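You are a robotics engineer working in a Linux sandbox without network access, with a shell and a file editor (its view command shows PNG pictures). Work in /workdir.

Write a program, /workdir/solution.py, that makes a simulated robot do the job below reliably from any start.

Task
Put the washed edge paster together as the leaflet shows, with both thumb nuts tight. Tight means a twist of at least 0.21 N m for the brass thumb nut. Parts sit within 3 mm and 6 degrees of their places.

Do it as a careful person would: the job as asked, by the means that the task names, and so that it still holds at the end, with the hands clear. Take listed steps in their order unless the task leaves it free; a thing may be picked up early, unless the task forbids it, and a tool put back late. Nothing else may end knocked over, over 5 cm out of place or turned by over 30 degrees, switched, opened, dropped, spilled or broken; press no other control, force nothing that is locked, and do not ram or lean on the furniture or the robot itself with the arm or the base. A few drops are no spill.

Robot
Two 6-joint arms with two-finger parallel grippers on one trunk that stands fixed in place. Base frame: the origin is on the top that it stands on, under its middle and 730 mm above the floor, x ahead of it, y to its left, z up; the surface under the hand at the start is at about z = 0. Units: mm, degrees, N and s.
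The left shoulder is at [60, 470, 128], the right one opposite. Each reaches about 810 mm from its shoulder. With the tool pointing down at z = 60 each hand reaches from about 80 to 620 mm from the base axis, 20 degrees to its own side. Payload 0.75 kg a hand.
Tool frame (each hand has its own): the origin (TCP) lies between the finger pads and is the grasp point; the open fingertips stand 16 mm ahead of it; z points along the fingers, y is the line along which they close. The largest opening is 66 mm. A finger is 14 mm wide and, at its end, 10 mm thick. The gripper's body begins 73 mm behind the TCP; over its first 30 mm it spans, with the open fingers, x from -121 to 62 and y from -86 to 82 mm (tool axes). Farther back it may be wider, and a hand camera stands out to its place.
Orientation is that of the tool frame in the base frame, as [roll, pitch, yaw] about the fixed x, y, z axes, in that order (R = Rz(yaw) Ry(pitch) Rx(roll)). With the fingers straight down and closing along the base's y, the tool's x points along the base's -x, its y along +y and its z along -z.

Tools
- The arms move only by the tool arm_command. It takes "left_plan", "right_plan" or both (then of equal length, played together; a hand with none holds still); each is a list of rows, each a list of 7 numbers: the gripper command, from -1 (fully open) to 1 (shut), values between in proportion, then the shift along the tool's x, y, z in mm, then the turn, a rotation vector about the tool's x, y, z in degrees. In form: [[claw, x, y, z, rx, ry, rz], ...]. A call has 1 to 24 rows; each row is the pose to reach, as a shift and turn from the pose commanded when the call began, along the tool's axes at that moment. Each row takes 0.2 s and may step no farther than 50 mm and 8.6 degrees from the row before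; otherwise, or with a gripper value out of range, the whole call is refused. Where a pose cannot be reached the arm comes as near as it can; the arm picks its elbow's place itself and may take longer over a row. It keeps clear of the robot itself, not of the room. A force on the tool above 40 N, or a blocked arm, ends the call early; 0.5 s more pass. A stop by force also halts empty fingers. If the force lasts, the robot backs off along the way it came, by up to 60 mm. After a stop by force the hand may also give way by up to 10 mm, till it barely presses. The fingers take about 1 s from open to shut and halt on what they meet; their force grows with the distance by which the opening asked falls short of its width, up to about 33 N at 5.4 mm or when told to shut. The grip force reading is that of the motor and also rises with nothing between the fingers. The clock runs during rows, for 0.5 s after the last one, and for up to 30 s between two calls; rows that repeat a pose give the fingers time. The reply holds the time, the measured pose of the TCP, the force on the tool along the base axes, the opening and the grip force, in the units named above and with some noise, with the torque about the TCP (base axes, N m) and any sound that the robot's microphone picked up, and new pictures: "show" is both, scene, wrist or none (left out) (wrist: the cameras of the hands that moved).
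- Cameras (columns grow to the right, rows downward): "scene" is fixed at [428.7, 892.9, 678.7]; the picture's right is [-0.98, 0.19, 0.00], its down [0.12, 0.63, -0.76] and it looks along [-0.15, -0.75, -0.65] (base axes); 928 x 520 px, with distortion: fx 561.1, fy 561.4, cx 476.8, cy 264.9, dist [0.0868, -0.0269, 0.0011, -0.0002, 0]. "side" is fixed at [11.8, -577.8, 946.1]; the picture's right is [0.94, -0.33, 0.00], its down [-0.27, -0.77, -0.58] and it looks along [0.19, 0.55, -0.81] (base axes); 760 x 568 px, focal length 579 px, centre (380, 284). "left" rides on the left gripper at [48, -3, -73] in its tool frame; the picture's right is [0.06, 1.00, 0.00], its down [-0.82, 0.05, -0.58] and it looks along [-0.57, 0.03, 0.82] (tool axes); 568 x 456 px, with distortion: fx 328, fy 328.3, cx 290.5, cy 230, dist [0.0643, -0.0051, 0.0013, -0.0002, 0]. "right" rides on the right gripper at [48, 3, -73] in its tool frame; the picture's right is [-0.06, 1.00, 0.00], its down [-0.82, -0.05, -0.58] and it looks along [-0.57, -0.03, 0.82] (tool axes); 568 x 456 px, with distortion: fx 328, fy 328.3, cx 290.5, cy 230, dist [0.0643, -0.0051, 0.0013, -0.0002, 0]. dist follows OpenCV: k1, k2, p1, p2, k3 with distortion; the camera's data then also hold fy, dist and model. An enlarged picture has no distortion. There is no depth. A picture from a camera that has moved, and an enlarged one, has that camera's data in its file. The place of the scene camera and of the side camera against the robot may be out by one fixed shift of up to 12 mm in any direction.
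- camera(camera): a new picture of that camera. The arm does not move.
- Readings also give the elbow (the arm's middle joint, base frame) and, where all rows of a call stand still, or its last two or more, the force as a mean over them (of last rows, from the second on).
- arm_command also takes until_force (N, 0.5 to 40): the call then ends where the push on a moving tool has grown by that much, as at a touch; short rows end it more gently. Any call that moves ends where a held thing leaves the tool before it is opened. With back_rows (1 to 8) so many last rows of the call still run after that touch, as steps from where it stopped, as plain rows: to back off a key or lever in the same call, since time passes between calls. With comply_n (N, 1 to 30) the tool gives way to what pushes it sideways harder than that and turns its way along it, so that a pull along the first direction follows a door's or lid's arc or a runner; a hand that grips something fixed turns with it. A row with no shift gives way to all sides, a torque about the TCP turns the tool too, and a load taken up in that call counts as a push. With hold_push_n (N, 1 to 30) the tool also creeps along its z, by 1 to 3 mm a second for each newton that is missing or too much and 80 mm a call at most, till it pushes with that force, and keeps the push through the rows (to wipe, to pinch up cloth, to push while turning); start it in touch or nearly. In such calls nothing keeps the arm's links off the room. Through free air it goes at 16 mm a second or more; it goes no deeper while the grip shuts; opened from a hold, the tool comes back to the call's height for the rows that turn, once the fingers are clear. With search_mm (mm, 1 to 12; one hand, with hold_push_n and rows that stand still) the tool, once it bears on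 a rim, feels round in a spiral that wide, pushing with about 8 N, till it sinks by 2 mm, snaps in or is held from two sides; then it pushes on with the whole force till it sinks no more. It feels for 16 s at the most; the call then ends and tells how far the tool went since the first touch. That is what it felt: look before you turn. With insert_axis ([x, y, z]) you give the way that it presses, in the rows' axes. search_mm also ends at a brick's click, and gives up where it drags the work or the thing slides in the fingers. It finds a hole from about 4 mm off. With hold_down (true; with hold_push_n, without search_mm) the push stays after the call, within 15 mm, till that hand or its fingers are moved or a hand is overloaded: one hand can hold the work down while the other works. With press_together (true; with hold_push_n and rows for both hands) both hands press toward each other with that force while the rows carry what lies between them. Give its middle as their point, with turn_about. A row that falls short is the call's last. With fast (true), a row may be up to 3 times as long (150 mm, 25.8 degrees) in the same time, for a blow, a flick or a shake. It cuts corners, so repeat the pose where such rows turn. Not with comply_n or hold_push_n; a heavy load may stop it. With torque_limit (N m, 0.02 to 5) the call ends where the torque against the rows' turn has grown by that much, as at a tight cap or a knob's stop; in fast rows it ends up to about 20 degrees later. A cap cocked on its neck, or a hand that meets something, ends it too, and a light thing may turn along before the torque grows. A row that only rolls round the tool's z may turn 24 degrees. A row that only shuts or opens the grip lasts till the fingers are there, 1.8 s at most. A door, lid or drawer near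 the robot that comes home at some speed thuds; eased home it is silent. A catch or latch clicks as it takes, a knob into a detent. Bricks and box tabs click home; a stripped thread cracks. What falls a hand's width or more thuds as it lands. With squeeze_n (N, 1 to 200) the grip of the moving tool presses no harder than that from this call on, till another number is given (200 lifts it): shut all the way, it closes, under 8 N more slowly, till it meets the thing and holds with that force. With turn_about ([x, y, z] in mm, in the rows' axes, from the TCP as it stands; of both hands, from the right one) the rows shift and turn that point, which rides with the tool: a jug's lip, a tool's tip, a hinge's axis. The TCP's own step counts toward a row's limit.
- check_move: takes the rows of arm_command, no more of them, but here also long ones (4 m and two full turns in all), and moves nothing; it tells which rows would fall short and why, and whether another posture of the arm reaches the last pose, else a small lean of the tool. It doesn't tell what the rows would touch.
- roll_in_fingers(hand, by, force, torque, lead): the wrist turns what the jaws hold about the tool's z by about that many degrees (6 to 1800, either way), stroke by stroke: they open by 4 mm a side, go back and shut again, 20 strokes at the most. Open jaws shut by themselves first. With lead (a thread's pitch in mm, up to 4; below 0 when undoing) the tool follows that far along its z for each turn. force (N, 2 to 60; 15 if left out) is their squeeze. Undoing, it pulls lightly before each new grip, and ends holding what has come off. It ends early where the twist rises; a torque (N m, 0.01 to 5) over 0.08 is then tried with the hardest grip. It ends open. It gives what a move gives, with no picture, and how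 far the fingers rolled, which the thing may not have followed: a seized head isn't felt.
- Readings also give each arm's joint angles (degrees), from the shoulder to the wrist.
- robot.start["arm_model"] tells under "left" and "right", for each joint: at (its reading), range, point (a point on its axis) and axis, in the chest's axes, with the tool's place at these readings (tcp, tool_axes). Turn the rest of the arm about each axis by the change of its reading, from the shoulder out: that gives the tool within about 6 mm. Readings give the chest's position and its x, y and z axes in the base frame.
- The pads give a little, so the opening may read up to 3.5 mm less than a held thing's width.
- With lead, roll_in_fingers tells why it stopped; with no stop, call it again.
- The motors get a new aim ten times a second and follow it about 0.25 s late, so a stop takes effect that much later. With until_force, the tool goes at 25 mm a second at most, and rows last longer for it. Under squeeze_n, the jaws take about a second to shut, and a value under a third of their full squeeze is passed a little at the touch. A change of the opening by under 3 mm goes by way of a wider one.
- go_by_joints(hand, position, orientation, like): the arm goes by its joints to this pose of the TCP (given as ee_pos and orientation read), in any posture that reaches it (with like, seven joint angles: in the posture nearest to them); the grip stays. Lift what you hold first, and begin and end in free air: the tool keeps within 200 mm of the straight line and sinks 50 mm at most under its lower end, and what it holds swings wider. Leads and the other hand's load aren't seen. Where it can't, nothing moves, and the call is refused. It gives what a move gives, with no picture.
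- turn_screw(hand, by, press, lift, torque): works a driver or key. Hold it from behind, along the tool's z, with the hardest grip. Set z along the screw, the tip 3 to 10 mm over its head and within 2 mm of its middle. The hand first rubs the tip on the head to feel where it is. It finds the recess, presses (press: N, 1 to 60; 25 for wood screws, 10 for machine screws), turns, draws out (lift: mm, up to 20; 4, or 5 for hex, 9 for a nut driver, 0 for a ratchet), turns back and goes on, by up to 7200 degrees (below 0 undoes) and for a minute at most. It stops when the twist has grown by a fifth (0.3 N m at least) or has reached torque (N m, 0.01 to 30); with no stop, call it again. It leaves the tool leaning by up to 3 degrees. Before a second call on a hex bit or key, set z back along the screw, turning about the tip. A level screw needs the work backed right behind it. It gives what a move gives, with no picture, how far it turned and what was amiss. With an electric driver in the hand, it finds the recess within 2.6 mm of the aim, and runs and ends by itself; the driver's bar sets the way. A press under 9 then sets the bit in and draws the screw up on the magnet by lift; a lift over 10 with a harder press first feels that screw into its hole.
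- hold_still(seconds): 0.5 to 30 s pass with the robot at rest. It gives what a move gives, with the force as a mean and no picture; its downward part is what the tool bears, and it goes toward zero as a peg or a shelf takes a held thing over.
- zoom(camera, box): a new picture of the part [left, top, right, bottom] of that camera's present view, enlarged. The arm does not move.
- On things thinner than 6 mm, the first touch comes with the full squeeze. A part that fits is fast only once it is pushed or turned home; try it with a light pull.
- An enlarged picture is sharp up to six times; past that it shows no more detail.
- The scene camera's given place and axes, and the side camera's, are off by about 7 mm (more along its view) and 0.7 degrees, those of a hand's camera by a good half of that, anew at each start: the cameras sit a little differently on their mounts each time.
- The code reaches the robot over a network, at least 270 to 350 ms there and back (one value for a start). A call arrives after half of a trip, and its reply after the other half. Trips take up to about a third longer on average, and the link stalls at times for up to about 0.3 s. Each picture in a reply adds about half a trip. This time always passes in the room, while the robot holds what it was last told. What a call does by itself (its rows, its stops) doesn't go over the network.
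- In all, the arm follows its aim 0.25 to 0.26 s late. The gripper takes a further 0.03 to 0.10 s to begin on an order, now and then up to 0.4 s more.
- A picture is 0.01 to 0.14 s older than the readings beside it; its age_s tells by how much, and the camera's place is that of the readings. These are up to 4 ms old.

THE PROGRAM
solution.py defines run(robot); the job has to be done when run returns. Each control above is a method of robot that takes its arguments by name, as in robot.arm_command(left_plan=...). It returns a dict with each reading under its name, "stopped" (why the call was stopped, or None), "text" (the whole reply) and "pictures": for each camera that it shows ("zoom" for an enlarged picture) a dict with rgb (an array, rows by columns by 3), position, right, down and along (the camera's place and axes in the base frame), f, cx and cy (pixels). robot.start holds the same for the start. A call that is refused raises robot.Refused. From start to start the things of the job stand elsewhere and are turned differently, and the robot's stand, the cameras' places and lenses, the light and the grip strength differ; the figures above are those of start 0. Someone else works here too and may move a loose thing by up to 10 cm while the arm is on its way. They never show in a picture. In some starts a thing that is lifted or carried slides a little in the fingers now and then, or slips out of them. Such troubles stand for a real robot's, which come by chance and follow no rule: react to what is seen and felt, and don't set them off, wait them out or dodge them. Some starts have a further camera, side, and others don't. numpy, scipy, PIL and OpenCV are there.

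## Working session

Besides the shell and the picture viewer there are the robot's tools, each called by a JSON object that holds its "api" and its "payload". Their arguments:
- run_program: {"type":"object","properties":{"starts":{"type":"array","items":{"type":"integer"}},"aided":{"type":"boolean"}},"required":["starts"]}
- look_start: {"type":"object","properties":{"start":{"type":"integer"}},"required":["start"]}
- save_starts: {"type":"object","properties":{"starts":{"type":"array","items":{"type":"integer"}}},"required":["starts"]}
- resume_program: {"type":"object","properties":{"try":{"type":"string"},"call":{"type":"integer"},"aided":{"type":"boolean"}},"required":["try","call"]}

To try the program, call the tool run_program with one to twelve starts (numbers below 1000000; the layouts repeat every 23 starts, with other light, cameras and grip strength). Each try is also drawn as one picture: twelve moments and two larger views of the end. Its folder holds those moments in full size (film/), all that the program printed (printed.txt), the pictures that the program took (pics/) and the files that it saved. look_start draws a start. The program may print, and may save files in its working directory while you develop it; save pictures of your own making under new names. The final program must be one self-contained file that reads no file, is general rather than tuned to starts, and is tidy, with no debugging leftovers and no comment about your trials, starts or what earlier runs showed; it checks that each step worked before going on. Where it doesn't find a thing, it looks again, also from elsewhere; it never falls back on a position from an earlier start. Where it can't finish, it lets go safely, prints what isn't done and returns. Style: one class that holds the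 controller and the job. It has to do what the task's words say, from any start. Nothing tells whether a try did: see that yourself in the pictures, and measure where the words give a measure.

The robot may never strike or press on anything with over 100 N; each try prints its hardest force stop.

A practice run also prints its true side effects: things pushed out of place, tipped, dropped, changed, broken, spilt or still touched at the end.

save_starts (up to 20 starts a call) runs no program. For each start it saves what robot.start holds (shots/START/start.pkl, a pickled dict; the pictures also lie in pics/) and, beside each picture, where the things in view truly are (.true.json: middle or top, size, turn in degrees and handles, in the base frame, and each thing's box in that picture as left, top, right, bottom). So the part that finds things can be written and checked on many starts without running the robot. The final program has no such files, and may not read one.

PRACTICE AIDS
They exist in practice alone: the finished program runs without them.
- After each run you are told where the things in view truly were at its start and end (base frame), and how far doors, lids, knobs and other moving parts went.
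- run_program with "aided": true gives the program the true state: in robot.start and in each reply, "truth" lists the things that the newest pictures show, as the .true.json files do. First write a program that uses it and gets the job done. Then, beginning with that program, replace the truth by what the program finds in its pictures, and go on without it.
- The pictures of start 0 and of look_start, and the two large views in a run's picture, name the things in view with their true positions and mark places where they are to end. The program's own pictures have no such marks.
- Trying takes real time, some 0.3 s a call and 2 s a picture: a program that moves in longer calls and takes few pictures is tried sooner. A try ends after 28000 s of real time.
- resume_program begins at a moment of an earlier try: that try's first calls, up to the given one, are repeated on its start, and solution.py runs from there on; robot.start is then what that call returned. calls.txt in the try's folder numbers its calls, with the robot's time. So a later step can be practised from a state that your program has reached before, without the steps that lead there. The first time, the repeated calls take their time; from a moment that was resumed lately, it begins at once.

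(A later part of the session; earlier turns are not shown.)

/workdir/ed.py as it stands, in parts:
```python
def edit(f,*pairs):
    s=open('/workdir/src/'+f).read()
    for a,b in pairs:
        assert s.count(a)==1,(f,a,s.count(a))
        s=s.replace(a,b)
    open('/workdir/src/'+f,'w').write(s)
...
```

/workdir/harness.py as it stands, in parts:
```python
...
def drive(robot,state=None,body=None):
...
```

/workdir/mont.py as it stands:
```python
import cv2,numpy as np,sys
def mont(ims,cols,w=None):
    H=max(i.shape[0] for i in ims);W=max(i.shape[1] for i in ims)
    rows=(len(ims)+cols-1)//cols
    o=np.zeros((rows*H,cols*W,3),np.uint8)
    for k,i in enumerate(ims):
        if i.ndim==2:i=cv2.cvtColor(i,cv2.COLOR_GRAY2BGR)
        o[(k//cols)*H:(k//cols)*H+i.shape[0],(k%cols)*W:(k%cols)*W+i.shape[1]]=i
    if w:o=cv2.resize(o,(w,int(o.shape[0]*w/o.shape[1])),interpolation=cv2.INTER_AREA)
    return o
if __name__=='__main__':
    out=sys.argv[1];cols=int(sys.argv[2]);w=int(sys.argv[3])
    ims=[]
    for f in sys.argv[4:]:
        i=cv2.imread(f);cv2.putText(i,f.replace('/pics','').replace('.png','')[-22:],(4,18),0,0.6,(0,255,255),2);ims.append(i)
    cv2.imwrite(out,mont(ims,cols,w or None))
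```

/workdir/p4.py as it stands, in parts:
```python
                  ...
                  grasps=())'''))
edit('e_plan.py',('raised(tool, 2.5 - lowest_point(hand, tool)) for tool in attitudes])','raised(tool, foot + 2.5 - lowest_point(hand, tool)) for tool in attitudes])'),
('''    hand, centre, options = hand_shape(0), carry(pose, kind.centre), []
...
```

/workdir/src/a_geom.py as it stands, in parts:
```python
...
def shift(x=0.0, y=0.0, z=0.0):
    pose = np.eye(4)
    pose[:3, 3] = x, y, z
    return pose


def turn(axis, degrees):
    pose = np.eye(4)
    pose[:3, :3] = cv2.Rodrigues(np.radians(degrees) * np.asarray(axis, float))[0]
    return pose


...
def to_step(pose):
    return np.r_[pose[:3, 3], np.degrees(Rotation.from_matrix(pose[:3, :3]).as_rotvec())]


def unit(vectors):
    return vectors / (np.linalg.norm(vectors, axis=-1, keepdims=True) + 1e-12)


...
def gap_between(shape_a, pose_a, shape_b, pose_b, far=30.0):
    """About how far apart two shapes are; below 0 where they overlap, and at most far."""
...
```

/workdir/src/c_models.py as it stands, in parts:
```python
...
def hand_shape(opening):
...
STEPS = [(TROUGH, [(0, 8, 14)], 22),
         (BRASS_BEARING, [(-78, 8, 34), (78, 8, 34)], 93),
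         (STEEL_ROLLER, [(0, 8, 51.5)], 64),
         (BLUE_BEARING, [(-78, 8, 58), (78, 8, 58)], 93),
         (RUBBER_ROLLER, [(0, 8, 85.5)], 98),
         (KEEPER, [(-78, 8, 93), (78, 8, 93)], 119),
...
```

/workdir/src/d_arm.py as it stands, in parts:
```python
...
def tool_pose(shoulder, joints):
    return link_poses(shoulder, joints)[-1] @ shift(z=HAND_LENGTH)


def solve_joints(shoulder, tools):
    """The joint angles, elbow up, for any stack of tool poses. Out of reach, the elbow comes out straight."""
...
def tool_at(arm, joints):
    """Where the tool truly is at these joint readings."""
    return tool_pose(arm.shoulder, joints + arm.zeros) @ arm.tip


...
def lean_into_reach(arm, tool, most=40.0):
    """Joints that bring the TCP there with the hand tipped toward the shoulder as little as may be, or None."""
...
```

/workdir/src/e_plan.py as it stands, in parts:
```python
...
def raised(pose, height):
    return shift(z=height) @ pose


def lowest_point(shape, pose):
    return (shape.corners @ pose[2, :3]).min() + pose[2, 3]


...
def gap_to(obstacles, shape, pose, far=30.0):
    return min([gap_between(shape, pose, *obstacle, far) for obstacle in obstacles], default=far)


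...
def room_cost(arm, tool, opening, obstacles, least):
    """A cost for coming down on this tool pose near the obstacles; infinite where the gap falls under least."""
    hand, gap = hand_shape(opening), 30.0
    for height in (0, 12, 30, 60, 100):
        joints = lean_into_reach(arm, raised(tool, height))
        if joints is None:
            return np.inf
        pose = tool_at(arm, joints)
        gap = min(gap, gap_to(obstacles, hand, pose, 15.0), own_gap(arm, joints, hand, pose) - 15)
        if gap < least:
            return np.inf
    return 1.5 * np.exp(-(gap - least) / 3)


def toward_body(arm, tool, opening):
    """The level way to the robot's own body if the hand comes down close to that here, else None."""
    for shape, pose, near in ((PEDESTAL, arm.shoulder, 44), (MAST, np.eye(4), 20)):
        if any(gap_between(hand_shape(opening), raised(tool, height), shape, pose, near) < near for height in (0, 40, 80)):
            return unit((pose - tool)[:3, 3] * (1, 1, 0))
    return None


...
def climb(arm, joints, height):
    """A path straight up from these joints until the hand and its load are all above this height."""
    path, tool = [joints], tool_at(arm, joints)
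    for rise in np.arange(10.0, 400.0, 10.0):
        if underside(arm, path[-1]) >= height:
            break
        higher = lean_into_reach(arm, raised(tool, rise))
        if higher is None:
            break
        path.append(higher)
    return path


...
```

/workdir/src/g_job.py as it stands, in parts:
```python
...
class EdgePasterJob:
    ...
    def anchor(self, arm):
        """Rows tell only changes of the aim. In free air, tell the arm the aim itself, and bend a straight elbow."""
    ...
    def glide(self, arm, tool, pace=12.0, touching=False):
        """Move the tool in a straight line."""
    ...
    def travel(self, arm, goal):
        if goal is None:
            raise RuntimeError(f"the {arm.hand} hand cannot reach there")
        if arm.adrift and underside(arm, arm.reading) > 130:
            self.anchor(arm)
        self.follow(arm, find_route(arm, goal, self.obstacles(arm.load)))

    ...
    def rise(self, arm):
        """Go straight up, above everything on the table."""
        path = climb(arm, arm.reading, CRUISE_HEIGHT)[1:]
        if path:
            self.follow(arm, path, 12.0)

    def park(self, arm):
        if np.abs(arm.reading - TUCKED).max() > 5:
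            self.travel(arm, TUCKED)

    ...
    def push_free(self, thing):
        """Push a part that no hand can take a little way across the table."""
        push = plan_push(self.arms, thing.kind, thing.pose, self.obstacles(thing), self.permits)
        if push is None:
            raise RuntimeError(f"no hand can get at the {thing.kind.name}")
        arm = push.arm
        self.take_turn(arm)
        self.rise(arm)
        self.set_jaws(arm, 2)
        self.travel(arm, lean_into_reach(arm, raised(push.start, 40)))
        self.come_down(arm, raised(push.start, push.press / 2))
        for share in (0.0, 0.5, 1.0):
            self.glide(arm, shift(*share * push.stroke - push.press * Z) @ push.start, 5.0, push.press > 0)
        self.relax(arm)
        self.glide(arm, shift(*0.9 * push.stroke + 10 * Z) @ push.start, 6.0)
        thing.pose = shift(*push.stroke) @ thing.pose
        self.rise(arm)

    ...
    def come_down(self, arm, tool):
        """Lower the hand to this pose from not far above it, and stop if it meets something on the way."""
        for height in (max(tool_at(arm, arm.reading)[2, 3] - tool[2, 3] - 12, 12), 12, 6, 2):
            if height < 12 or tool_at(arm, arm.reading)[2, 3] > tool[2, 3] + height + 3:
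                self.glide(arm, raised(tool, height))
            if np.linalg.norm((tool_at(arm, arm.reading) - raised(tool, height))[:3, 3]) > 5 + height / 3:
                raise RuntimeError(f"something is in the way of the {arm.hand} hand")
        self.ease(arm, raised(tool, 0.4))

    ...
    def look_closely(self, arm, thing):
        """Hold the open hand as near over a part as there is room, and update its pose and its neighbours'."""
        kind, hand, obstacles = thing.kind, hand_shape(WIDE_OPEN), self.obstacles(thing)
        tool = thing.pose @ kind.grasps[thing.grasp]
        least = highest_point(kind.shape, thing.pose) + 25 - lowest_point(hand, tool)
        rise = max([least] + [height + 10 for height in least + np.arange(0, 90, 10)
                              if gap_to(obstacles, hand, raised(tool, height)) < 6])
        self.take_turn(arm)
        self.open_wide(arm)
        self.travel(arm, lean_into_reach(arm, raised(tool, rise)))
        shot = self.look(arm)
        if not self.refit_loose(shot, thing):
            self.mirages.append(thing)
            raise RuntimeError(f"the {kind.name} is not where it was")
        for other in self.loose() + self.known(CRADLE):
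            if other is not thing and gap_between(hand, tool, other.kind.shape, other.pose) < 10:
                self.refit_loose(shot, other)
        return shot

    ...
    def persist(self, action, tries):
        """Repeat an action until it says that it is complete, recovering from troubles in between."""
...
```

```bash
cd /workdir; tail -c +29501 src/g_job.py
```

```text
          break
            hover = shift(*arc * (miss[2] if 1.5 < miss[2] < 4.5 else 3.5)) @ pose
            self.ease(arm, hover @ inv(arm.load.in_hand), arm.load.in_hand[:3, 3])

    def dip(self, arm, pose, press, sway=0.0):
        """Lower the load toward press mm under a pose, and tell by how much it got under it.

        Only the shoulder presses, so that the load does not skid where it bears. The wrist may sway it from finger to
        finger, since that does not turn it between the pads."""
        effects, goal = self.load_effects(arm), arm.reading - gravity_sag(arm.reading)
        goal[1] += friction_lag(arm.reading)[1] - (self.load_miss(arm, pose)[2] + press) / effects[2, 1]
        aims = np.linspace(arm.aim, goal, 13 if sway else 3)[1:]
        if sway:
            way = np.linalg.solve(effects[[0, 1, 5], 3:], np.r_[tool_at(arm, arm.reading)[:2, 1], 0])
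            phases = np.linspace(0, 4 * np.pi, 13)[1:]
            aims[:, 3:] += np.outer(sway * np.sin(phases), way) + np.outer(np.sin(phases / 2), (0, 0, 1))
        self.send(arm, aims)
        arm.intent, arm.leaning = arm.reading, np.eye(6)[1]
        print(f"    dip {press} {sway} z {pose[2, 3]:.1f}", self.load_miss(arm, pose).round(1))
        return -self.load_miss(arm, pose)[2]

    def enter(self, arm, pose):
        """Try to get the load past the lip on which it would bear in this pose."""
        self.line_up(arm, pose)
        depth = self.dip(arm, pose, 4.5)
        if depth < 3:
            depth = self.dip(arm, pose, 4, 3.5)
        if 1.2 < depth < 3:
            depth = self.dip(arm, pose, 6.5)
        return depth >= 3

    def sink(self, arm, pose):
        """Press the load, which the frame now guides, down to a pose. Tells whether it got there."""
        self.bring_load(arm, raised(pose, -2), 4.0, True)
        for press, sway in ((4, 0), (4, 4), (6, 5), (7, 0)):
            if self.load_miss(arm, pose)[2] < 0:
                break
            self.dip(arm, raised(pose, max(self.load_miss(arm, pose)[2] - 3, 0)), press, sway)
        return self.load_miss(arm, pose)[2] < 0

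    def seat_pose(self, seat, twin, height=None):
        return self.frame.pose @ shift(seat[0], seat[1], seat[2] if height is None else height) @ twin

    def vantage(self, arm, tool):
        """A posture level with this pose of the tool, and near it, from which edges of the frame show both ways."""
        options, obstacles = [], self.obstacles(arm.load)
        for offset in ((0, 0), (40, 0), (40, 40), (40, -40), (80, 0), (80, 50), (80, -50), (0, 60), (0, -60)):
            joints = lean_into_reach(arm, shift(*tool[:2, :2] @ offset) @ tool)
            if joints is None or (options and path_gap(arm, [joints], obstacles) < 20):
                continue
            there = tool_at(arm, joints)
            screens = self.screens(self.frame, arm.load) + [
                (arm.load.kind.shape, there @ arm.load.in_hand, 0.7), (finger_shape(round(arm.opening)), there, 1.0)]
            back = inv(there @ arm.mount)
            edges = visible_edges(arm.lens, FRAME.shape, back @ self.frame.pose,
                                  [(shape, back @ pose, margin) for shape, pose, margin in screens])
            options.append((np.abs(FRAME.shape.edge.along[edges.index[edges.outer], :2]).sum(axis=0).min(), joints))
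            if options[-1][0] > 35:
                break
        print("  vantage", [round(option[0]) for option in options])
        return max(options, key=lambda option: option[0], default=(0, None))[1]

    def look_at_seat(self, arm, seat_pose):
        """See where the load and the frame are, and that the hand will have room with the load as it is held."""
        shot, thing = self.look(arm), arm.load
        self.check_load(shot, arm)
        self.refit_frame(shot)
        tool = seat_pose() @ inv(thing.in_hand)
        print("  room", round(gap_to(self.obstacles(thing), hand_shape(release_opening(thing.kind, thing.grasp)), tool), 1))
        if not np.isfinite(room_cost(arm, tool, release_opening(thing.kind, thing.grasp), self.obstacles(thing), -2.0)):
            raise RuntimeError(f"the {thing.kind.name} has slid too far in the fingers")
        return shot

    def insert(self, arm, seat, twin, entry):
        """Carry the load over its seat, see that the frame is still there, and set the load in."""
        thing = arm.load
        above = functools.partial(self.seat_pose, seat, twin)
        high = max(entry + 24, 132 - lowest_point(thing.kind.shape, twin))
        self.travel(arm, self.vantage(arm, above(high) @ inv(thing.in_hand)))
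        self.look_at_seat(arm, above)
        if np.linalg.norm(self.load_miss(arm, above(high))[:2]) > 4:
            self.bring_load(arm, above(high), 20.0)
        for offsets in TRIALS:
            self.bring_load(arm, above(entry + 13), 12.0)
            shot = self.look_at_seat(arm, above)
            for offset in offsets:
                aside = shift(*shot.tool[:2, :2] @ offset)
                if self.enter(arm, aside @ above(entry)):
                    if self.sink(arm, above(seat[2] + 1.5)):
                        self.let_go(arm)
                        thing.pose, thing.seat, thing.twin, thing.arm = above(), seat, twin, arm
                        return
                    break
            self.relax(arm)
        self.frame_in_doubt = True
        self.shunned.append(above() @ thing.kind.grasps[thing.grasp])
        raise RuntimeError(f"the {thing.kind.name} does not go in")

    def measure_seated(self, thing, arm, spread, content=lambda pose: True):
        """Fit a part that has been set into the frame: from above it and then, unless content with that, from aside."""
        self.take_turn(arm)
        self.rise(arm)
        self.open_wide(arm)
        fits, pose, plainest = [], thing.pose, 0.0
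        for attempt in range(5):
            if attempt:
                postures = looking_postures(arm, [thing.pose[:3, 3]], (200, 250), (20, 35))[0]
                change = np.abs(postures - arm.reading).max(axis=1)
                self.travel(arm, first_free(arm, postures[np.argsort(np.abs(change - 80))], self.obstacles()))
            shot = self.look(arm)
            self.refit_frame(shot)
            fit = self.refit(shot, thing, spread, 3.5 * spread)
            print(f"  seated {thing.kind.name}: {fit.support:.2f} of {fit.count}",
                  to_step(inv(thing.pose) @ fit.pose).round(1))
            plainest = max(plainest, fit.support)
            if fit.support > 0.42 and fit.count > 30:
                fits.append(fit)
                steps = [to_step(inv(thing.pose) @ fit.pose) for fit in fits]
                pose = thing.pose @ from_step(np.average(steps, axis=0, weights=[fit.support ** 3 for fit in fits]))
                if content(pose) or len(fits) == 3:
                    break
        if plainest < (0.42 if thing.kind.colour in GREYS else 0.28):
            self.forget(thing)
            raise RuntimeError(f"the {thing.kind.name} is not in its place")
        return pose

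    def sits_right(self, thing, pose):
        place, slack = self.seat_pose(thing.seat, thing.twin), 1 + 0.12 * min(thing.resets, 2)
        x, y, z = (pose - place)[:3, 3]
        return (np.linalg.norm([x, y, max(z, 0)]) < 2.4 * slack
                and np.linalg.norm(to_step(inv(place) @ pose)[3:]) < 4.5 * slack)

    def check_seated(self, thing, entry):
        """See that a part sits in its place. If it does not, take it up and set it in again."""
        arm, kind = thing.arm, thing.kind
        thing.pose = self.measure_seated(thing, arm, spread_of((1, 1, 1.5), 1.5), functools.partial(self.sits_right, thing))
        if self.sits_right(thing, thing.pose):
            thing.pose, thing.done = self.seat_pose(thing.seat, thing.twin), True
            return
        thing.resets += 1
        print(f"The {kind.name} does not sit right.")
        tool = thing.pose @ kind.grasps[thing.grasp]
        self.set_jaws(arm, release_opening(kind, thing.grasp) + 3)
        self.travel(arm, lean_into_reach(arm, raised(tool, 128 - lowest_point(hand_shape(WIDE_OPEN), tool))))
        self.grip(arm, thing, release_opening(kind, thing.grasp) + 3)
        self.bring_load(arm, raised(thing.pose, entry + 15 - thing.seat[2]))
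        self.insert(arm, thing.seat, thing.twin, entry)

    # ------------------------------------------------------------ the nuts

    def roll(self, arm, degrees, step, **limit):
        """Turn the wrist alone, by at most 24 steps. Gives the twist that then opposes tightening."""
        count = min(int(abs(degrees) / step) + 1, 24)
        degrees = float(np.clip(degrees, -count * step, count * step))
        rows = [[arm.claw, 0, 0, 0, 0, 0, degrees * (k + 1) / count] for k in range(count)]
        reply = self.play(arm, rows, **limit)
        if not reply["stopped"]:
            arm.aim, arm.intent = arm.aim + degrees * np.eye(6)[5], arm.reading
        return Record(stopped=reply["stopped"],
                      twist=-tool_at(arm, arm.reading)[:3, 2] @ reply[arm.hand + "_wrist_torque"])

    def nut_grip(self, nut, foot):
        return self.frame.pose @ shift(nut.seat[0], nut.seat[1], foot + 6.5 + FINGERTIP) @ DOWN

    def plan_strokes(self, nut):
        """The arm that best reaches a nut from above, and the widest span through which its wrist can turn there."""
        options = []
        for arm in self.arms:
            tool = self.nut_grip(nut, nut.seat[2])
            postures = [lean_into_reach(arm, tool @ turn(Z, half), 9.0) for half in (0, 180)]
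            for joints in [joints for joints in postures if joints is not None][:1]:
                spans = [[]]
                for wrist in range(-160, 161, 10):
                    pose = tool_at(arm, np.r_[joints[:5], wrist])
                    if (gap_to(self.obstacles(nut), hand_shape(NUT_OPENING), pose, 10.0) > 6
                            and clear_of_body(arm, pose, NUT_OPENING)):
                        spans[-1].append(wrist)
                    else:
                        spans.append([])
                span = max(spans, key=len)
                if len(span) > 8:
                    cost = strain(arm, np.r_[joints[:5], 0]) + 20 / len(span) + 500 * (1 + pose[2, 2])
                    options.append(Record(arm=arm, cost=cost, first=span[0], last=span[-1],
                                          start=np.r_[joints[:5], span[0]]))
        if not options:
            raise RuntimeError("no hand can turn the thumb nut")
        return cheapest(options)

    def centre_on_nut(self, arm, nut, foot, heights=()):
        """Bring the open fingers round the nut, by way of these heights over it, without turning the wrist."""
        for tries, height in enumerate([*heights, 0, 0, 0, 0, 0, 0], -len(heights)):
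            tool, now = raised(self.nut_grip(nut, foot), height), tool_at(arm, arm.reading)
            tool = tool @ turn(Z, yaw_of(inv(tool) @ now))
            miss, slack = (now - tool)[:3, 3], 1 + 0.3 * max(tries, 0)
            print("    at the nut", miss.round(1))
            if np.linalg.norm(miss) > 5:
                self.glide(arm, tool, 6.0)
            elif np.linalg.norm(miss[:2]) > slack or abs(miss[2]) > slack + 0.5:
                self.ease(arm, tool)
            elif not height:
                return
        raise RuntimeError(f"the {arm.hand} hand does not get round the thumb nut")

    def pull_tight(self, arm, idle, last):
        """Turn on in small steps. Gives the highest twist, beyond that of the idle wrist, that the nut has taken."""
        twists = []
        while arm.aim[5] < last + 3 and len(twists) < 24:
            twists.append(self.roll(arm, 2.5, 24).twist - idle)
            if min(twists[-2:]) > 1.4 * TIGHT or twists[-1] > 2 * TIGHT or (len(twists) > 5 and max(twists) < 0.08):
                break
        print("    twists", np.round(twists, 2))
        return max(twists, default=0.0)

    def screw_down(self, nut):
        """Run a nut down its stud, stroke by stroke, until it is tight, and see that it sits on the keeper plate."""
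        strokes = self.plan_strokes(nut)
        arm, foot = strokes.arm, nut.pose[2, 3]
        self.take_turn(arm)
        self.open_wide(arm)
        self.travel(arm, lean_into_reach(arm, raised(tool_at(arm, strokes.start), 30)))
        self.refit_frame(self.look(arm))
        self.set_jaws(arm, NUT_OPENING)
        self.centre_on_nut(arm, nut, foot, (12, 5))
        idle, turned, twists = [0.05], 0.0, [0.0]
        while max(twists) < 1.4 * TIGHT and sum(twist > 1.15 * TIGHT for twist in twists) < 2 and turned < 8 * 360:
            self.roll(arm, strokes.first - arm.aim[5], 23)
            self.centre_on_nut(arm, nut, foot)
            self.set_jaws(arm, 0)
            if not self.holds(arm, nut):
                break
            start, felt = arm.reading[5], Record(stopped=None)
            while arm.aim[5] < strokes.last - 1 and not felt.stopped:
                felt = self.roll(arm, strokes.last - arm.aim[5], 20 if foot > KEEPER_TOP + 2.5 else 8, torque_limit=0.14)
                print(f"    wrist {arm.reading[5]:.0f} twist {felt.twist:.2f} foot {foot:.1f}")
                if not felt.stopped and felt.twist < 0.15:
                    idle.append(felt.twist)
            if felt.stopped and self.holds(arm, nut):
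                twists.append(self.pull_tight(arm, np.median(idle), strokes.last))
            turned += max(arm.reading[5] - start, 120)
            foot = max(foot - THREAD_PITCH * (arm.reading[5] - start) / 360, KEEPER_TOP)
            nut.pose = self.seat_pose(nut.seat, nut.twin, foot)
            self.relax(arm)
            self.set_jaws(arm, NUT_OPENING)
        self.set_jaws(arm, NUT_OPENING)
        self.glide(arm, raised(tool_at(arm, arm.reading), 20), 6.0)
        foot = self.measure_seated(nut, arm, spread_of((0.3, 0.3, 1.5), 0.5))[2, 3] - self.frame.pose[2, 3]
        nut.pose = self.seat_pose(nut.seat, nut.twin, np.clip(foot, KEEPER_TOP, nut.seat[2]))
        if max(twists) < 1.15 * TIGHT or foot > KEEPER_TOP + 2.5:
            raise RuntimeError("the thumb nut is not tight yet")
        nut.tight = True

    # ------------------------------------------------------------ the job

    def recover(self):
        """After any trouble: both hands empty and above the things, and the frame's place known."""
        for arm in self.arms:
            thing = arm.load
            if thing:
                self.relax(arm)
                if not self.holds(arm, thing):
                    self.drop_load(arm)
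            elif arm.claw == 1:
                self.set_jaws(arm, arm.opening + 10)
            self.rise(arm)
            arm.adrift = True
        if self.frame_in_doubt:
            self.find_moved_frame()
            self.frame_in_doubt = False
        for arm in self.arms:
            if arm.load:
                self.put_down(arm, resting_place(arm, self.obstacles(arm.load)))

    def drop_load(self, arm):
        thing, arm.load = arm.load, None
        thing.pose = tool_at(arm, arm.reading) @ thing.in_hand
        self.forget(thing)

    def advance(self, kind, seats, entry):
        """Do the next thing that a step of the leaflet needs. Tells whether the step is complete."""
        for thing in self.known(kind):
            if thing.seat and not thing.done:
                self.check_seated(thing, entry)
                return False
            if thing.seat and kind is NUT and not thing.tight:
                self.screw_down(thing)
                return False
        seats = [seat for seat in seats if all(thing.seat != seat for thing in self.known(kind))]
        if not seats:
            return True
        if sum(not thing.seat for thing in self.known(kind)) < len(seats):
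            self.search(kind)
        things = [thing for thing in self.known(kind) if not thing.seat]
        if not things:
            raise RuntimeError(f"the {kind.name} was not found")
        thing, seat, move = self.plan_move(things, seats, entry)
        if move is None:
            if thing.sought:
                self.push_free(thing)
            self.forget(thing)
        elif self.pick(thing, move):
            if move.target.seat:
                self.insert(move.arm, seat, inv(self.frame.pose @ shift(*seat)) @ move.leave, entry)
            else:
                self.put_down(move.arm, move.leave)
        return False

    def persist(self, action, tries):
        """Repeat an action until it says that it is complete, recovering from troubles in between."""
        troubles = []
        for _ in range(tries):
            try:
                if troubles:
                    self.recover()
                if action():
                    return True
                troubles = []
            except self.troubles as trouble:
                print(f"Trouble: {trouble}.")
                troubles.append(str(trouble))
            if troubles[-5:] == troubles[-1:] * 5 and troubles:
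                break
        return False

    def withdraw(self):
        self.recover()
        for arm in self.arms:
            self.open_wide(arm)
            self.park(arm)
        return True

    def run(self):
        steps = list(STEPS)
        if self.persist(self.survey, 2):
            while steps and self.persist(functools.partial(self.advance, *steps[0]), 8 + 8 * len(steps[0][1])):
                steps.pop(0)
        self.persist(self.withdraw, 3)
        if steps:
            print("Not done:", ", ".join(kind.name for kind, _, _ in steps))
        else:
            print("The edge paster is put together, and both thumb nuts are tight.")


def run(robot):
    EdgePasterJob(robot).run()
```

```bash
cd /workdir; cat harness.py ed.py stub.py; grep -n "PEDESTAL\|MAST" src/c_models.py; grep -n "def hand_shape" -A28 src/c_models.py; cat e6.py
```

```text
exec(open('/workdir/t13.py').read().split("if __name__")[0])
import traceback,io,contextlib,builtins
KINDS={k.name:k for k in NAMES.values()}
def said(r): return ' '.join(l for l in r['text'].split('\n') if not l.startswith(('stops so far','t:','left_','right_','chest','left joints','right joints')))
class Wrap:
    def __init__(s,robot,n=0): s.r=robot;s.start=robot.start;s.Refused=robot.Refused;s.n=n;s.t=0;s.last=None;s.log=open('replies.txt','w');s.truth={};s.checks=0
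    def __getattr__(s,name):
        def call(**k):
            s.checks+=name=='check_move'
            if s.n-s.checks>CAP[0] or s.checks>1500: raise KeyError('cap')
            r=getattr(s.r,name)(**k);s.n+=1;s.last=r
            h='left' if ('left_plan' in k or k.get('hand')=='left') else 'right'
            if 't' in r:
                s.t=r['t'];s.log.write(f"{s.n} {name} t={r['t']} {h} pos={r[h+'_ee_pos']} F={r[h+'_wrist_force']} op={r[h+'_opening']} gf={r[h+'_grasp_force']} stop={r['stopped']} "+said(r)+'\n');s.log.flush()
                if said(r).strip(): print('   SAID',s.n,said(r))
            if r.get('truth'): s.log.write(f"{s.n} truth "+json.dumps([{k:v for k,v in t.items() if k not in('box','size')} for t in r['truth']])+'\n')
            return r
        return call
_fit=fit_shape;_count=[0]
def fit_shape(views,shape,guess,spread,*a,**k):
    f=_fit(views,shape,guess,spread,*a,**k)
    if not QUIET[0] and len(views)==1:
        v,cam,scr=views[0];_count[0]+=1;print(f'[{_count[0]}]',end='')
        if not hasattr(v,'file'):
            v.file=f'img{_count[0]:03d}.jpg';cv2.imwrite('f/'+v.file,np.ascontiguousarray(v.rgb[:,:,::-1]),[1,97])
        pickle.dump((dict(file=v.file,focal=v.focal,centre=v.centre,dist=v.dist,size=v.size,white=v.white),cam,[(name_of(s),p,m) for s,p,m in scr],name_of(shape),guess,spread,f.pose),open(f'f/fit{_count[0]:03d}.pkl','wb'))
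    return f
QUIET=[False];CAP=[1300]
FIXED={'tips':OPEN_TIPS,'mast':MAST,'pedestal':PEDESTAL,**{n:k.shape for n,k in KINDS.items()}}
def name_of(shape):
    for n,s in FIXED.items():
        if s is shape:return n
    return round(2*shape.solids[1].corners[0,1])
def shape_named(n): return FIXED[n] if n in FIXED else finger_shape(n)
class Saver(pickle.Pickler):
    def persistent_id(s,o):
        if isinstance(o,Record):
            for n,k in KINDS.items():
                if k is o:return n
        for n,k in FIXED.items():
            if k is o:return 'shape '+n
class Loader(pickle.Unpickler):
    def persistent_load(s,n): return FIXED[n[6:]] if n.startswith('shape ') else KINDS[n]
def save_state(job,tag):
    for a in job.arms: a.lens=Record(**{k:v for k,v in vars(a.lens).items() if k in('focal','centre','dist','size')})
    Saver(open(f'f/state{job.robot.n}.pkl','wb')).dump(({k:v for k,v in vars(job).items() if k not in('robot','troubles')},job.robot.n))
    print(f'== call {job.robot.n} t={job.robot.t} {tag}',flush=True)
def load_state(robot,f):
    d,n=Loader(open(f,'rb')).load();job=EdgePasterJob.__new__(EdgePasterJob);vars(job).update(d)
    if robot: job.robot=Wrap(robot,n);job.troubles=(RuntimeError,robot.Refused)
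    return job
def load_fit(f):
    d,cam,scr,name,guess,spread,pose=pickle.load(open(f,'rb'));rgb=cv2.imread(os.path.dirname(f)+'/'+d['file'])[:,:,::-1].copy()
    v=make_view(dict(rgb=rgb,right=X,down=Y,along=Z,position=np.zeros(3),f=d['focal'][0],fy=d['focal'][1],cx=d['centre'][0]+.5,cy=d['centre'][1]+.5,dist=d['dist']),d['white'])
    return Record(view=v,cam=cam,screens=[(shape_named(n),p,m) for n,p,m in scr],shape=shape_named(name),name=name,guess=guess,spread=spread,pose=pose)
def show(d,pose,scale=2,crop=True):
    b=inv(d.cam);return overlay(d.view,[(d.shape,b@pose,[(s,b@p,m) for s,p,m in d.screens])],scale,crop)
def refit(d,**k): return _fit([(d.view,d.cam,d.screens)],d.shape,d.guess,d.spread,**k)
def side_by_side(ims,f='v/a.jpg',h=None):
    h=h or max(i.shape[0] for i in ims);cv2.imwrite(f,np.hstack([cv2.resize(i,None,fx=h/i.shape[0],fy=h/i.shape[0])[:h] for i in ims]),[1,90])
_follow=EdgePasterJob.follow;JLOG=[]
def _logged(self,arm,path,*a,**k):
    before=(arm.reading.copy(),arm.aim.copy(),arm.leaning.copy());_follow(self,arm,path,*a,**k)
    JLOG.append((arm.hand,*before,arm.intent.copy(),arm.reading.copy(),arm.aim.copy(),arm.leaning.copy(),None if not arm.load else arm.load.kind.name))
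EdgePasterJob.follow=_logged
_advance=EdgePasterJob.advance
def _adv(self,kind,*a):
    save_state(self,kind.name);return _advance(self,kind,*a)
EdgePasterJob.advance=_adv
def drive(robot,state=None,body=None):
    os.makedirs('f',exist_ok=True);t0=time.time();c0=time.process_time()
    open('f/src.py','w').write(''.join(open(f).read() for f in sorted(glob.glob('/workdir/src/*.py'))))
    with open('log.txt','w',buffering=1) as log,contextlib.redirect_stdout(log):
        try:
            if state:
                job=load_state(robot,state);job.survey=lambda:True
                _s=save_state
                globals()['save_state']=lambda job,tag:(vars(job).pop('survey',None),_s(job,tag))
            else: job=EdgePasterJob(Wrap(robot))
            body(job) if body else job.run()
        except Exception: traceback.print_exc(file=log)
    pickle.dump(JLOG,open('f/jlog.pkl','wb'))
    lines=open('log.txt').read().split('\n')
    print('\n'.join([l[:150] for l in lines if l.startswith(('Trouble','The '))][:8]+[l for l in lines[-4:] if l and not l.startswith(('Trouble','The ',' ','[','=='))]),f'\nreal {time.time()-t0:.0f} cpu {time.process_time()-c0:.0f} calls {job.robot.n}')
def load_shots(run,job,first=0,last=9999,opening=66):
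    out=[];d=glob.glob(f'/workdir/runs/{run}*')[0]
    calls=[int(l.split()[0]) for l in open(d+'/calls.txt') if l.split()[-1]=='camera']
    files=sorted([f for f in glob.glob(d+'/pics/*.png') if not os.path.basename(f).startswith('000')],key=lambda f:int(os.path.basename(f).split('_')[0]))
    for n,f in zip(calls[-len(files):],files):
        h=os.path.basename(f)[:-4].split('_')[1]
        if first<=n<=last:
            arm=job.arms[h=='right'];view=make_view(load_pic(f))
            out.append(place_shot(Record(view=view,arm=arm,joints=solve_joints(arm.drawn_shoulder,view.pose@inv(arm.drawn_mount)),opening=opening,n=n)))
    return out
def sheet(shots,items,cols=4,width=1900,f='v/a.jpg'):
    fs=[]
    for s in shots:
        b=inv(s.camera);cv2.imwrite(f'/workdir/v/{s.n}.png',overlay(s.view,[(sh,b@p,[]) for sh,p in items],1.0,False));fs.append(f'v/{s.n}.png')
    os.system(f'cd /workdir; python3 mont.py {f} {cols} {width} '+' '.join(fs))
def edit(f,*pairs):
    s=open('/workdir/src/'+f).read()
    for a,b in pairs:
        assert s.count(a)==1,(f,a,s.count(a))
        s=s.replace(a,b)
    open('/workdir/src/'+f,'w').write(s)
def cut(f,a,b,new):
    s=open('/workdir/src/'+f).read();i=s.index(a);j=s.index(b,i) if b else len(s)
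    open('/workdir/src/'+f,'w').write(s[:i]+new+s[j:])
exec(open('/workdir/harness.py').read())
def run(robot): drive(robot)
238:PEDESTAL = make_shape([solid([(x, y, z) for x, y in circle(108, 16)[1::2] for z in (-128, -119)]),
242:MAST = make_shape([peg(0, 0, [(0, 49), (58, 49)], sides=12), peg(0, 0, [(58, 35), (95, 35)], sides=12),
120:def hand_shape(opening):
121-    rail = [(a * x, b * y, z) for x, y in ((22, 80), (31, 15)) for a in (-1, 1) for b in (-1, 1) for z in (-74, -108)]
122-    housing = ((-121, -102), (-100, -89), (-28, -103), (-28, -125), (-118, -138))
123-    camera = ((52, -68), (30, -76), (30, -86), (53, -92), (64, -81))
124-    finger = ((FINGERTIP, (-7, 8.5), (0, 10)), (-47, (-26, 27), (4.7, 26.5)), (-74, (-22, 22), (6.5, 26.5)))
125-    return make_shape(finger_solids(opening, finger) + [
126-        solid(rail), solid([(x, y, z) for x, z in housing for y in (-23, 23)]),
127-        solid([(x, y, z) for x, z in camera for y in (-10, 10)]), block((-34, 34), (-42, 42), (-235, -108))],
128-        coarse=6.0)
129-
130-
131-def grasps_round(point, axis, width, bite=6.0, cost=0.0, across=2.5):
132-    """Grasps that close along the axis on the point, from every side; the fingertips pass it by bite."""
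133-    side = np.roll(axis, 1)
134-    level = np.eye(4)
135-    level[:3] = np.c_[np.cross(axis, side), axis, side, point]
136-    return [(level @ turn(Y, angle) @ turn(Z, flip) @ shift(-across, 0, bite - FINGERTIP), width, cost)
137-            for angle in range(0, 360, 10) for flip in (0, 180)]
138-
139-
140-def resting_poses(shape, centre, twins):
141-    """The different ways in which a shape with this centre of mass can lie on the table, upright first."""
142-    planes, downs, rests = faces_and_edges(shape.corners)[0], [], []
143-    for plane in planes[np.argsort(planes[:, 2])]:
144-        down, height = plane[:3], plane[:3] @ centre + plane[3]
145-        stable = (planes[:, :3] @ (centre - height * down) + planes[:, 3]).max() < 1e-3
146-        if stable and height > -60 and all((twins[:, :3, :3] @ down @ other).max() < 0.985 for other in downs):
147-            axis = np.cross(down, -Z) if abs(down[2]) < 0.9999 else X
148-            downs.append(down)
exec(open('/workdir/harness.py').read())
import re
CAP[0]=5000
def body(job):
    arm=job.arms[1];job.park(arm);job.anchor(arm);out=[]
    for bearing in (0,-22.5,-45,45,80):
      for slant in (0,15,30,45,60):
        for roll in (0,90,180):
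          for op,z in ((42,6),(0,6),(0,18),(66,6)) if bearing in (0,-22.5) else ((42,6),):
            def pose(r,z): return shift(*arm.drawn_shoulder[:2,3])@turn(Z,bearing)@shift(r,0,z)@turn(Y,slant)@turn(Z,roll)@DOWN@shift(z=-FINGERTIP)
            rs=np.arange(175,85,-5.0);T=[pose(r,z) for r in rs]
            j0=solve_joints(arm.drawn_shoulder,pose(200,60))
            path=[tool_pose(arm.drawn_shoulder,j) for j in np.linspace(arm.aim,j0,7)[1:]]+T
            back=inv(tool_pose(arm.drawn_shoulder,arm.aim))
            try: text=job.robot.r.check_move(right_plan=[[1-op/33]+to_step(back@p).tolist() for p in path])['text']
            except job.robot.Refused as e: text='refused '+str(e)
            out.append((bearing,slant,roll,op,z,text,[solve_joints(arm.drawn_shoulder,t) for t in T]))
    pickle.dump(out,open('ped.pkl','wb'))
def run(robot): drive(robot,body=body)
```

```bash
cd /workdir; cp -r src old/c9; python3 - <<'E'
from ed import *
edit('e_plan.py',('''def lowest_point(shape, pose):''','''def lifted(arm, tool, height):
    """The tool on its way up from this pose: straight, but veering off where it is close to its own pedestal."""
    offset = tool[:2, 3] - arm.shoulder[:2, 3]
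    aside = np.clip(height - np.clip(40 - tool[2, 3], 12, 22), 0, max(180 - np.linalg.norm(offset), 0))
    return shift(*aside * unit(offset), height) @ tool


def lowest_point(shape, pose):'''),
('joints = lean_into_reach(arm, raised(tool, height))\n        if joints is None:\n            return np.inf','joints = lean_into_reach(arm, lifted(arm, tool, height))\n        if joints is None:\n            return np.inf'),
('''        if any(gap_between(hand_shape(opening), raised(tool, height), shape, pose, near) < near for height in (0, 40, 80)):
''','''        if any(gap_between(hand_shape(opening), lifted(arm, tool, height), shape, pose, near) < near
               for height in (0, 40, 80)):
'''),
('"""A path straight up from these joints','"""A path up from these joints'),
('higher = lean_into_reach(arm, raised(tool, rise))','higher = lean_into_reach(arm, lifted(arm, tool, rise))'))
edit('g_job.py',('"""Go straight up, above','"""Go up, above'),
('self.travel(arm, lean_into_reach(arm, raised(push.start, 40)))','self.travel(arm, lean_into_reach(arm, lifted(arm, push.start, 40)))'),
('''                self.glide(arm, raised(tool, height))
            if np.linalg.norm((tool_at(arm, arm.reading) - raised(tool, height))[:3, 3]) > 5 + height / 3:''','''                self.glide(arm, lifted(arm, tool, height))
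            if np.linalg.norm((tool_at(arm, arm.reading) - lifted(arm, tool, height))[:3, 3]) > 5 + height / 3:'''),
('if gap_to(obstacles, hand, raised(tool, height)) < 6])','if gap_to(obstacles, hand, lifted(arm, tool, height)) < 6])'),
('self.travel(arm, lean_into_reach(arm, raised(tool, rise)))','self.travel(arm, lean_into_reach(arm, lifted(arm, tool, rise)))'))
E
cat > solution.py <<'E'
exec(open('/workdir/harness.py').read())
def body(job):
    print('The end',job.persist(functools.partial(job.advance,*STEPS[6]),12))
def run(robot): drive(robot,state='/workdir/runs/045_start129/f/state550.pkl',body=body)
E
ls runs | tail -12; sed -n 236,247p src/c_models.py
```

```text
045_start123
045_start124
045_start125
045_start126
045_start127
045_start128
045_start129
045_start130
046_start129
047_start129
048_start129
049_start129
         (BRASS_BEARING, 2), (TROUGH, 1), (RUBBER_ROLLER, 1), (KEEPER, 2)]

PEDESTAL = make_shape([solid([(x, y, z) for x, y in circle(108, 16)[1::2] for z in (-128, -119)]),
                       peg(0, 0, [(-119, 72), (-45, 72)], sides=12), peg(0, 0, [(-45, 62), (35, 55)], sides=12),
                       block((-215, -60), (-55, 55), (-128, -60))], coarse=12.0)
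UPPER_ARM = make_shape([block((-22, 22), (-22, 22), (30, 290)), block((-30, 85), (-48, 48), (270, 330))], coarse=12.0)
MAST = make_shape([peg(0, 0, [(0, 49), (58, 49)], sides=12), peg(0, 0, [(58, 35), (95, 35)], sides=12),
                   solid([(x + a, b, z) for x, z in ((-10, 95), (-145, 600)) for a, b in circle(28, 8)])], coarse=12.0)
# Where leaflets may stand. The hands never look from there, and keep out of it until the job's own has been found.
BACK_OF_TABLE = make_shape(
    [solid([(x, y, z) for y in (-1000, 1000) for x, z in ((440, 0), (570, 275), (800, 275), (800, 0))])], coarse=25.0)
OPEN_TIPS = open_tips_shape()
```

{"api": "resume_program", "payload": {"try": "045_start129", "call": 550, "aided": true}}

```text
start 129: the program ran to its end; ended at 1678 s after 1513 calls; force stops 0; side effects: none; picture: runs/050_start129/film.png
truly, at the start (base frame, mm): edge paster frame middle [400.0, -23.0, 59.0], turned 103.0 degrees; white paste trough middle [232.0, 171.0, 13.0], turned -117.0 degrees; brass bearing middle [446.0, 214.0, 12.0], turned 132.0 degrees; blue bearing middle [319.0, 424.0, 17.0], turned 5.0 degrees; keeper plate middle [241.0, -92.0, 6.0], turned -91.0 degrees; brass bearing middle [73.0, 185.0, 12.0], turned 58.0 degrees; blue bearing middle [127.0, 20.0, 17.0], turned -71.0 degrees; keeper plate middle [276.0, -316.0, 6.0], turned -12.0 degrees; steel paste roller middle [399.0, -267.0, 34.0], turned -101.0 degrees; grey rubber roller middle [247.0, -291.0, 15.0], turned 71.0 degrees; red paste wiper middle [122.0, -47.0, 38.0], turned 164.0 degrees; yellow feed table middle [408.0, 347.0, 39.0], turned -24.0 degrees; brass thumb nut middle [236.0, -147.0, 9.0], turned -133.0 degrees; brass thumb nut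 middle [222.0, -465.0, 9.0], turned 140.0 degrees; roller cradle middle [435.0, -264.0, 18.0], turned -101.0 degrees; leaflet middle [624.0, -50.0, 133.0], turned -90.0 degrees
truly, at the end (base frame, mm): edge paster frame middle [400.0, -23.0, 59.0], turned 103.0 degrees; white paste trough middle [392.0, -26.0, 27.0], turned 103.0 degrees; brass bearing middle [374.0, 50.0, 46.0], turned 103.0 degrees; blue bearing middle [374.0, 51.0, 75.0], turned 103.0 degrees; keeper plate middle [375.0, 50.0, 99.0], turned -77.0 degrees; brass bearing middle [410.0, -102.0, 46.0], turned 103.0 degrees; blue bearing middle [410.0, -101.0, 75.0], turned -77.0 degrees; keeper plate middle [410.0, -100.0, 99.0], turned -77.0 degrees; steel paste roller middle [390.0, -15.0, 52.0], turned 103.0 degrees; grey rubber roller middle [392.0, -24.0, 86.0], turned 103.0 degrees; red paste wiper middle [122.0, -47.0, 38.0], turned 164.0 degrees; yellow feed table middle [408.0, 347.0, 39.0], turned -24.0 degrees; brass thumb nut middle [387.0, -106.0, 113.0], turned 21.0 degrees; brass thumb nut middle [160.0, -521.0, 9.0], turned 150.0 degrees; letter a block middle [323.0, 536.0, 14.0], turned -90.0 degrees; letter e block middle [255.0, 536.0, 14.0], turned -96.0 degrees
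Trouble: the right hand was held up: out of reach.
KeyError: 'cap' 
real 634 cpu 97 calls 2063
```

```bash
cd /workdir; head -60 runs/050_start129/log.txt | cut -c1-220; grep -c check_move runs/050_start129/replies.txt; grep -v truth runs/050_start129/replies.txt | head -30 | cut -c1-400
```

```text
== call 550 t=0 thumb nut
  thumb nut: 0.79@[ 166. -520.   -0.] 0.76@[ 164. -520.   17.] 0.70@[ 158. -517.    6.]
   SAID 1281 right hand out of reach, approached as far as the arm can: row 3 (row 3: the arm would meet the robot's body; short by 7.0 mm and 0.0 degrees)
Trouble: the right hand was held up: out of reach.
== call 1282 t=1342.3 thumb nut
Traceback (most recent call last):
  File "<string>", line 80, in drive
  File "solution.py", line 3, in body
    print('The end',job.persist(functools.partial(job.advance,*STEPS[6]),12))
                    ~~~~~~~~~~~^^^^^^^^^^^^^^^^^^^^^^^^^^^^^^^^^^^^^^^^^^^^^
  File "/workdir/src/g_job.py", line 872, in persist
    if action():
       ~~~~~~^^
  File "<string>", line 68, in _adv
  File "/workdir/src/g_job.py", line 856, in advance
    self.push_free(thing)
    ~~~~~~~~~~~~~~^^^^^^^
  File "/workdir/src/g_job.py", line 430, in push_free
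    push = plan_push(self.arms, thing.kind, thing.pose, self.obstacles(thing), self.permits)
  File "/workdir/src/e_plan.py", line 308, in plan_push
    and all(permits(push.arm, tool, 0) for tool in tools)):
        ~~~^^^^^^^^^^^^^^^^^^^^^^^^^^^^^^^^^^^^^^^^^^^^^^
  File "/workdir/src/e_plan.py", line 308, in <genexpr>
    and all(permits(push.arm, tool, 0) for tool in tools)):
            ~~~~~~~^^^^^^^^^^^^^^^^^^^
  File "/workdir/src/g_job.py", line 71, in permits
    return "fall short" not in self.robot.check_move(**{arm.hand + "_plan": rows})["text"]
                               ~~~~~~~~~~~~~~~~~~~~~^^^^^^^^^^^^^^^^^^^^^^^^^^^^^^
  File "<string>", line 10, in call
KeyError: 'cap'
0
551 go_by_joints t=1009.3 right pos=[225.5, -461.2, 161.6] F=[0.6, 0.6, -0.8] op=65.5 gf=0.1 stop=None 
552 arm_command t=1013.1 right pos=[264.6, -514.7, 214.2] F=[-2.1, 2.2, -2.7] op=65.5 gf=0.1 stop=None 
554 arm_command t=1014.9 right pos=[265.3, -514.8, 214.4] F=[-3.0, 3.6, -1.7] op=65.5 gf=0.2 stop=None 
556 arm_command t=1021.2 right pos=[343.0, -469.9, 285.2] F=[1.5, 0.5, -1.8] op=65.5 gf=0.1 stop=None 
1278 arm_command t=1331.3 right pos=[343.5, -470.1, 290.3] F=[1.6, 0.0, 2.4] op=2.3 gf=0.0 stop=None 
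1279 arm_command t=1335.9 right pos=[197.2, -537.5, 76.7] F=[1.0, -0.1, 2.7] op=2.3 gf=0.0 stop=None 
1280 arm_command t=1337.1 right pos=[187.9, -530.4, 65.9] F=[5.2, -2.5, -0.9] op=2.3 gf=0.0 stop=None 
1281 arm_command t=1338.7 right pos=[178.7, -526.5, 55.7] F=[3.0, -2.2, 1.1] op=2.3 gf=0.0 stop=None right hand out of reach, approached as far as the arm can: row 3 (row 3: the arm would meet the robot's body; short by 7.0 mm and 0.0 degrees)
1282 arm_command t=1342.3 right pos=[215.1, -546.9, 165.0] F=[-0.4, -0.2, -3.8] op=2.3 gf=0.1 stop=None 
1283 go_by_joints t=1343.4 right pos=[215.2, -546.9, 165.2] F=[1.3, -0.1, -1.2] op=2.3 gf=0.1 stop=None 
1284 arm_command t=1346.3 right pos=[344.2, -472.0, 286.1] F=[1.1, 0.1, -2.5] op=2.3 gf=0.0 stop=None 
```

```bash
cd /workdir; cat t51.py; cat > solution.py <<'E'
exec(open('/workdir/harness.py').read())
import re
CAP[0]=5000
def body(job):
    arm=job.arms[1];job.park(arm);job.anchor(arm);out=[]
    for bearing in (-25,0,50):
      for slant in (0,20,40,60):
        for roll in (0,90,180):
          for op,z in [(30,z) for z in (6,15,25,40,60,80,110,150)]:
            def pose(r,z): return shift(*arm.drawn_shoulder[:2,3])@turn(Z,bearing)@shift(r,0,z)@turn(Y,slant)@turn(Z,roll)@DOWN@shift(z=-FINGERTIP)
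            rs=np.arange(175,85,-5.0);T=[pose(r,z) for r in rs]
            j0=solve_joints(arm.drawn_shoulder,pose(220,max(z,60)))
            path=[tool_pose(arm.drawn_shoulder,j) for j in np.linspace(arm.aim,j0,7)[1:]]+T
            back=inv(tool_pose(arm.drawn_shoulder,arm.aim))
            try: text=job.robot.r.check_move(right_plan=[[1-op/33]+to_step(back@p).tolist() for p in path])['text']
            except job.robot.Refused as e: text='refused '+str(e)
            out.append((bearing,slant,roll,op,z,text,[solve_joints(arm.drawn_shoulder,t) for t in T]))
    pickle.dump(out,open('ped.pkl','wb'))
def run(robot): drive(robot,body=body)
E
```

```text
import pickle,re,numpy as np
D=pickle.load(open('runs/046_start129/ped.pkl','rb'))
print(D[0][5][:900])
rs=np.arange(175,85,-5.0)
T={}
for b,s,roll,op,z,text,J in D:
    m=re.search(r'\(row (\d+): ([^;]+); short by ([\d.]+) mm and ([\d.]+)',text)
    if not m: v='ok' if 'refused' not in text else 'ref'
    else:
        k=int(m[1])-7
        v=(f'{rs[k]+min(float(m[3]),5):.0f}' if k>=0 else f'pre{k}')+('' if 'body' in m[2] else '*')
    T.setdefault((b,op,z,roll),[]).append(v)
for k,v in T.items(): print(k,v)
```

{"api": "run_program", "payload": {"starts": [129], "aided": true}}

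```text
start 129: the program ran to its end; ended at 112 s after 291 calls; force stops 0; side effects: none; picture: runs/051_start129/film.png
truly, at the start (base frame, mm): edge paster frame middle [400.0, -23.0, 59.0], turned 103.0 degrees; white paste trough middle [232.0, 171.0, 13.0], turned -117.0 degrees; brass bearing middle [446.0, 214.0, 12.0], turned 132.0 degrees; blue bearing middle [319.0, 424.0, 17.0], turned 5.0 degrees; keeper plate middle [241.0, -92.0, 6.0], turned -91.0 degrees; brass bearing middle [73.0, 185.0, 12.0], turned 58.0 degrees; blue bearing middle [127.0, 20.0, 17.0], turned -71.0 degrees; keeper plate middle [276.0, -316.0, 6.0], turned -12.0 degrees; steel paste roller middle [399.0, -267.0, 34.0], turned -101.0 degrees; grey rubber roller middle [247.0, -291.0, 15.0], turned 71.0 degrees; red paste wiper middle [122.0, -47.0, 38.0], turned 164.0 degrees; yellow feed table middle [408.0, 347.0, 39.0], turned -24.0 degrees; brass thumb nut middle [236.0, -147.0, 9.0], turned -133.0 degrees; brass thumb nut middle [222.0, -465.0, 9.0], turned 140.0 degrees; roller cradle middle [435.0, -264.0, 18.0], turned -101.0 degrees; leaflet middle [624.0, -50.0, 133.0], turned -90.0 degrees
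truly, at the end (base frame, mm): edge paster frame middle [400.0, -23.0, 59.0], turned 103.0 degrees; white paste trough middle [232.0, 171.0, 13.0], turned -117.0 degrees; brass bearing middle [446.0, 214.0, 12.0], turned 132.0 degrees; blue bearing middle [319.0, 424.0, 17.0], turned 5.0 degrees; keeper plate middle [241.0, -92.0, 6.0], turned -91.0 degrees; brass bearing middle [73.0, 185.0, 12.0], turned 58.0 degrees; blue bearing middle [127.0, 20.0, 17.0], turned -71.0 degrees; keeper plate middle [276.0, -316.0, 6.0], turned -12.0 degrees; steel paste roller middle [399.0, -267.0, 34.0], turned -101.0 degrees; grey rubber roller middle [247.0, -291.0, 15.0], turned 71.0 degrees; red paste wiper middle [122.0, -47.0, 38.0], turned 164.0 degrees; yellow feed table middle [408.0, 347.0, 39.0], turned -24.0 degrees; brass thumb nut middle [236.0, -147.0, 9.0], turned -133.0 degrees; brass thumb nut middle [222.0, -465.0, 9.0], turned 140.0 degrees; roller cradle middle [435.0, -264.0, 18.0], turned -101.0 degrees; brown bag bundle middle [190.0, -750.0, 71.0], turned -90.0 degrees
 
real 113 cpu 2 calls 3
```

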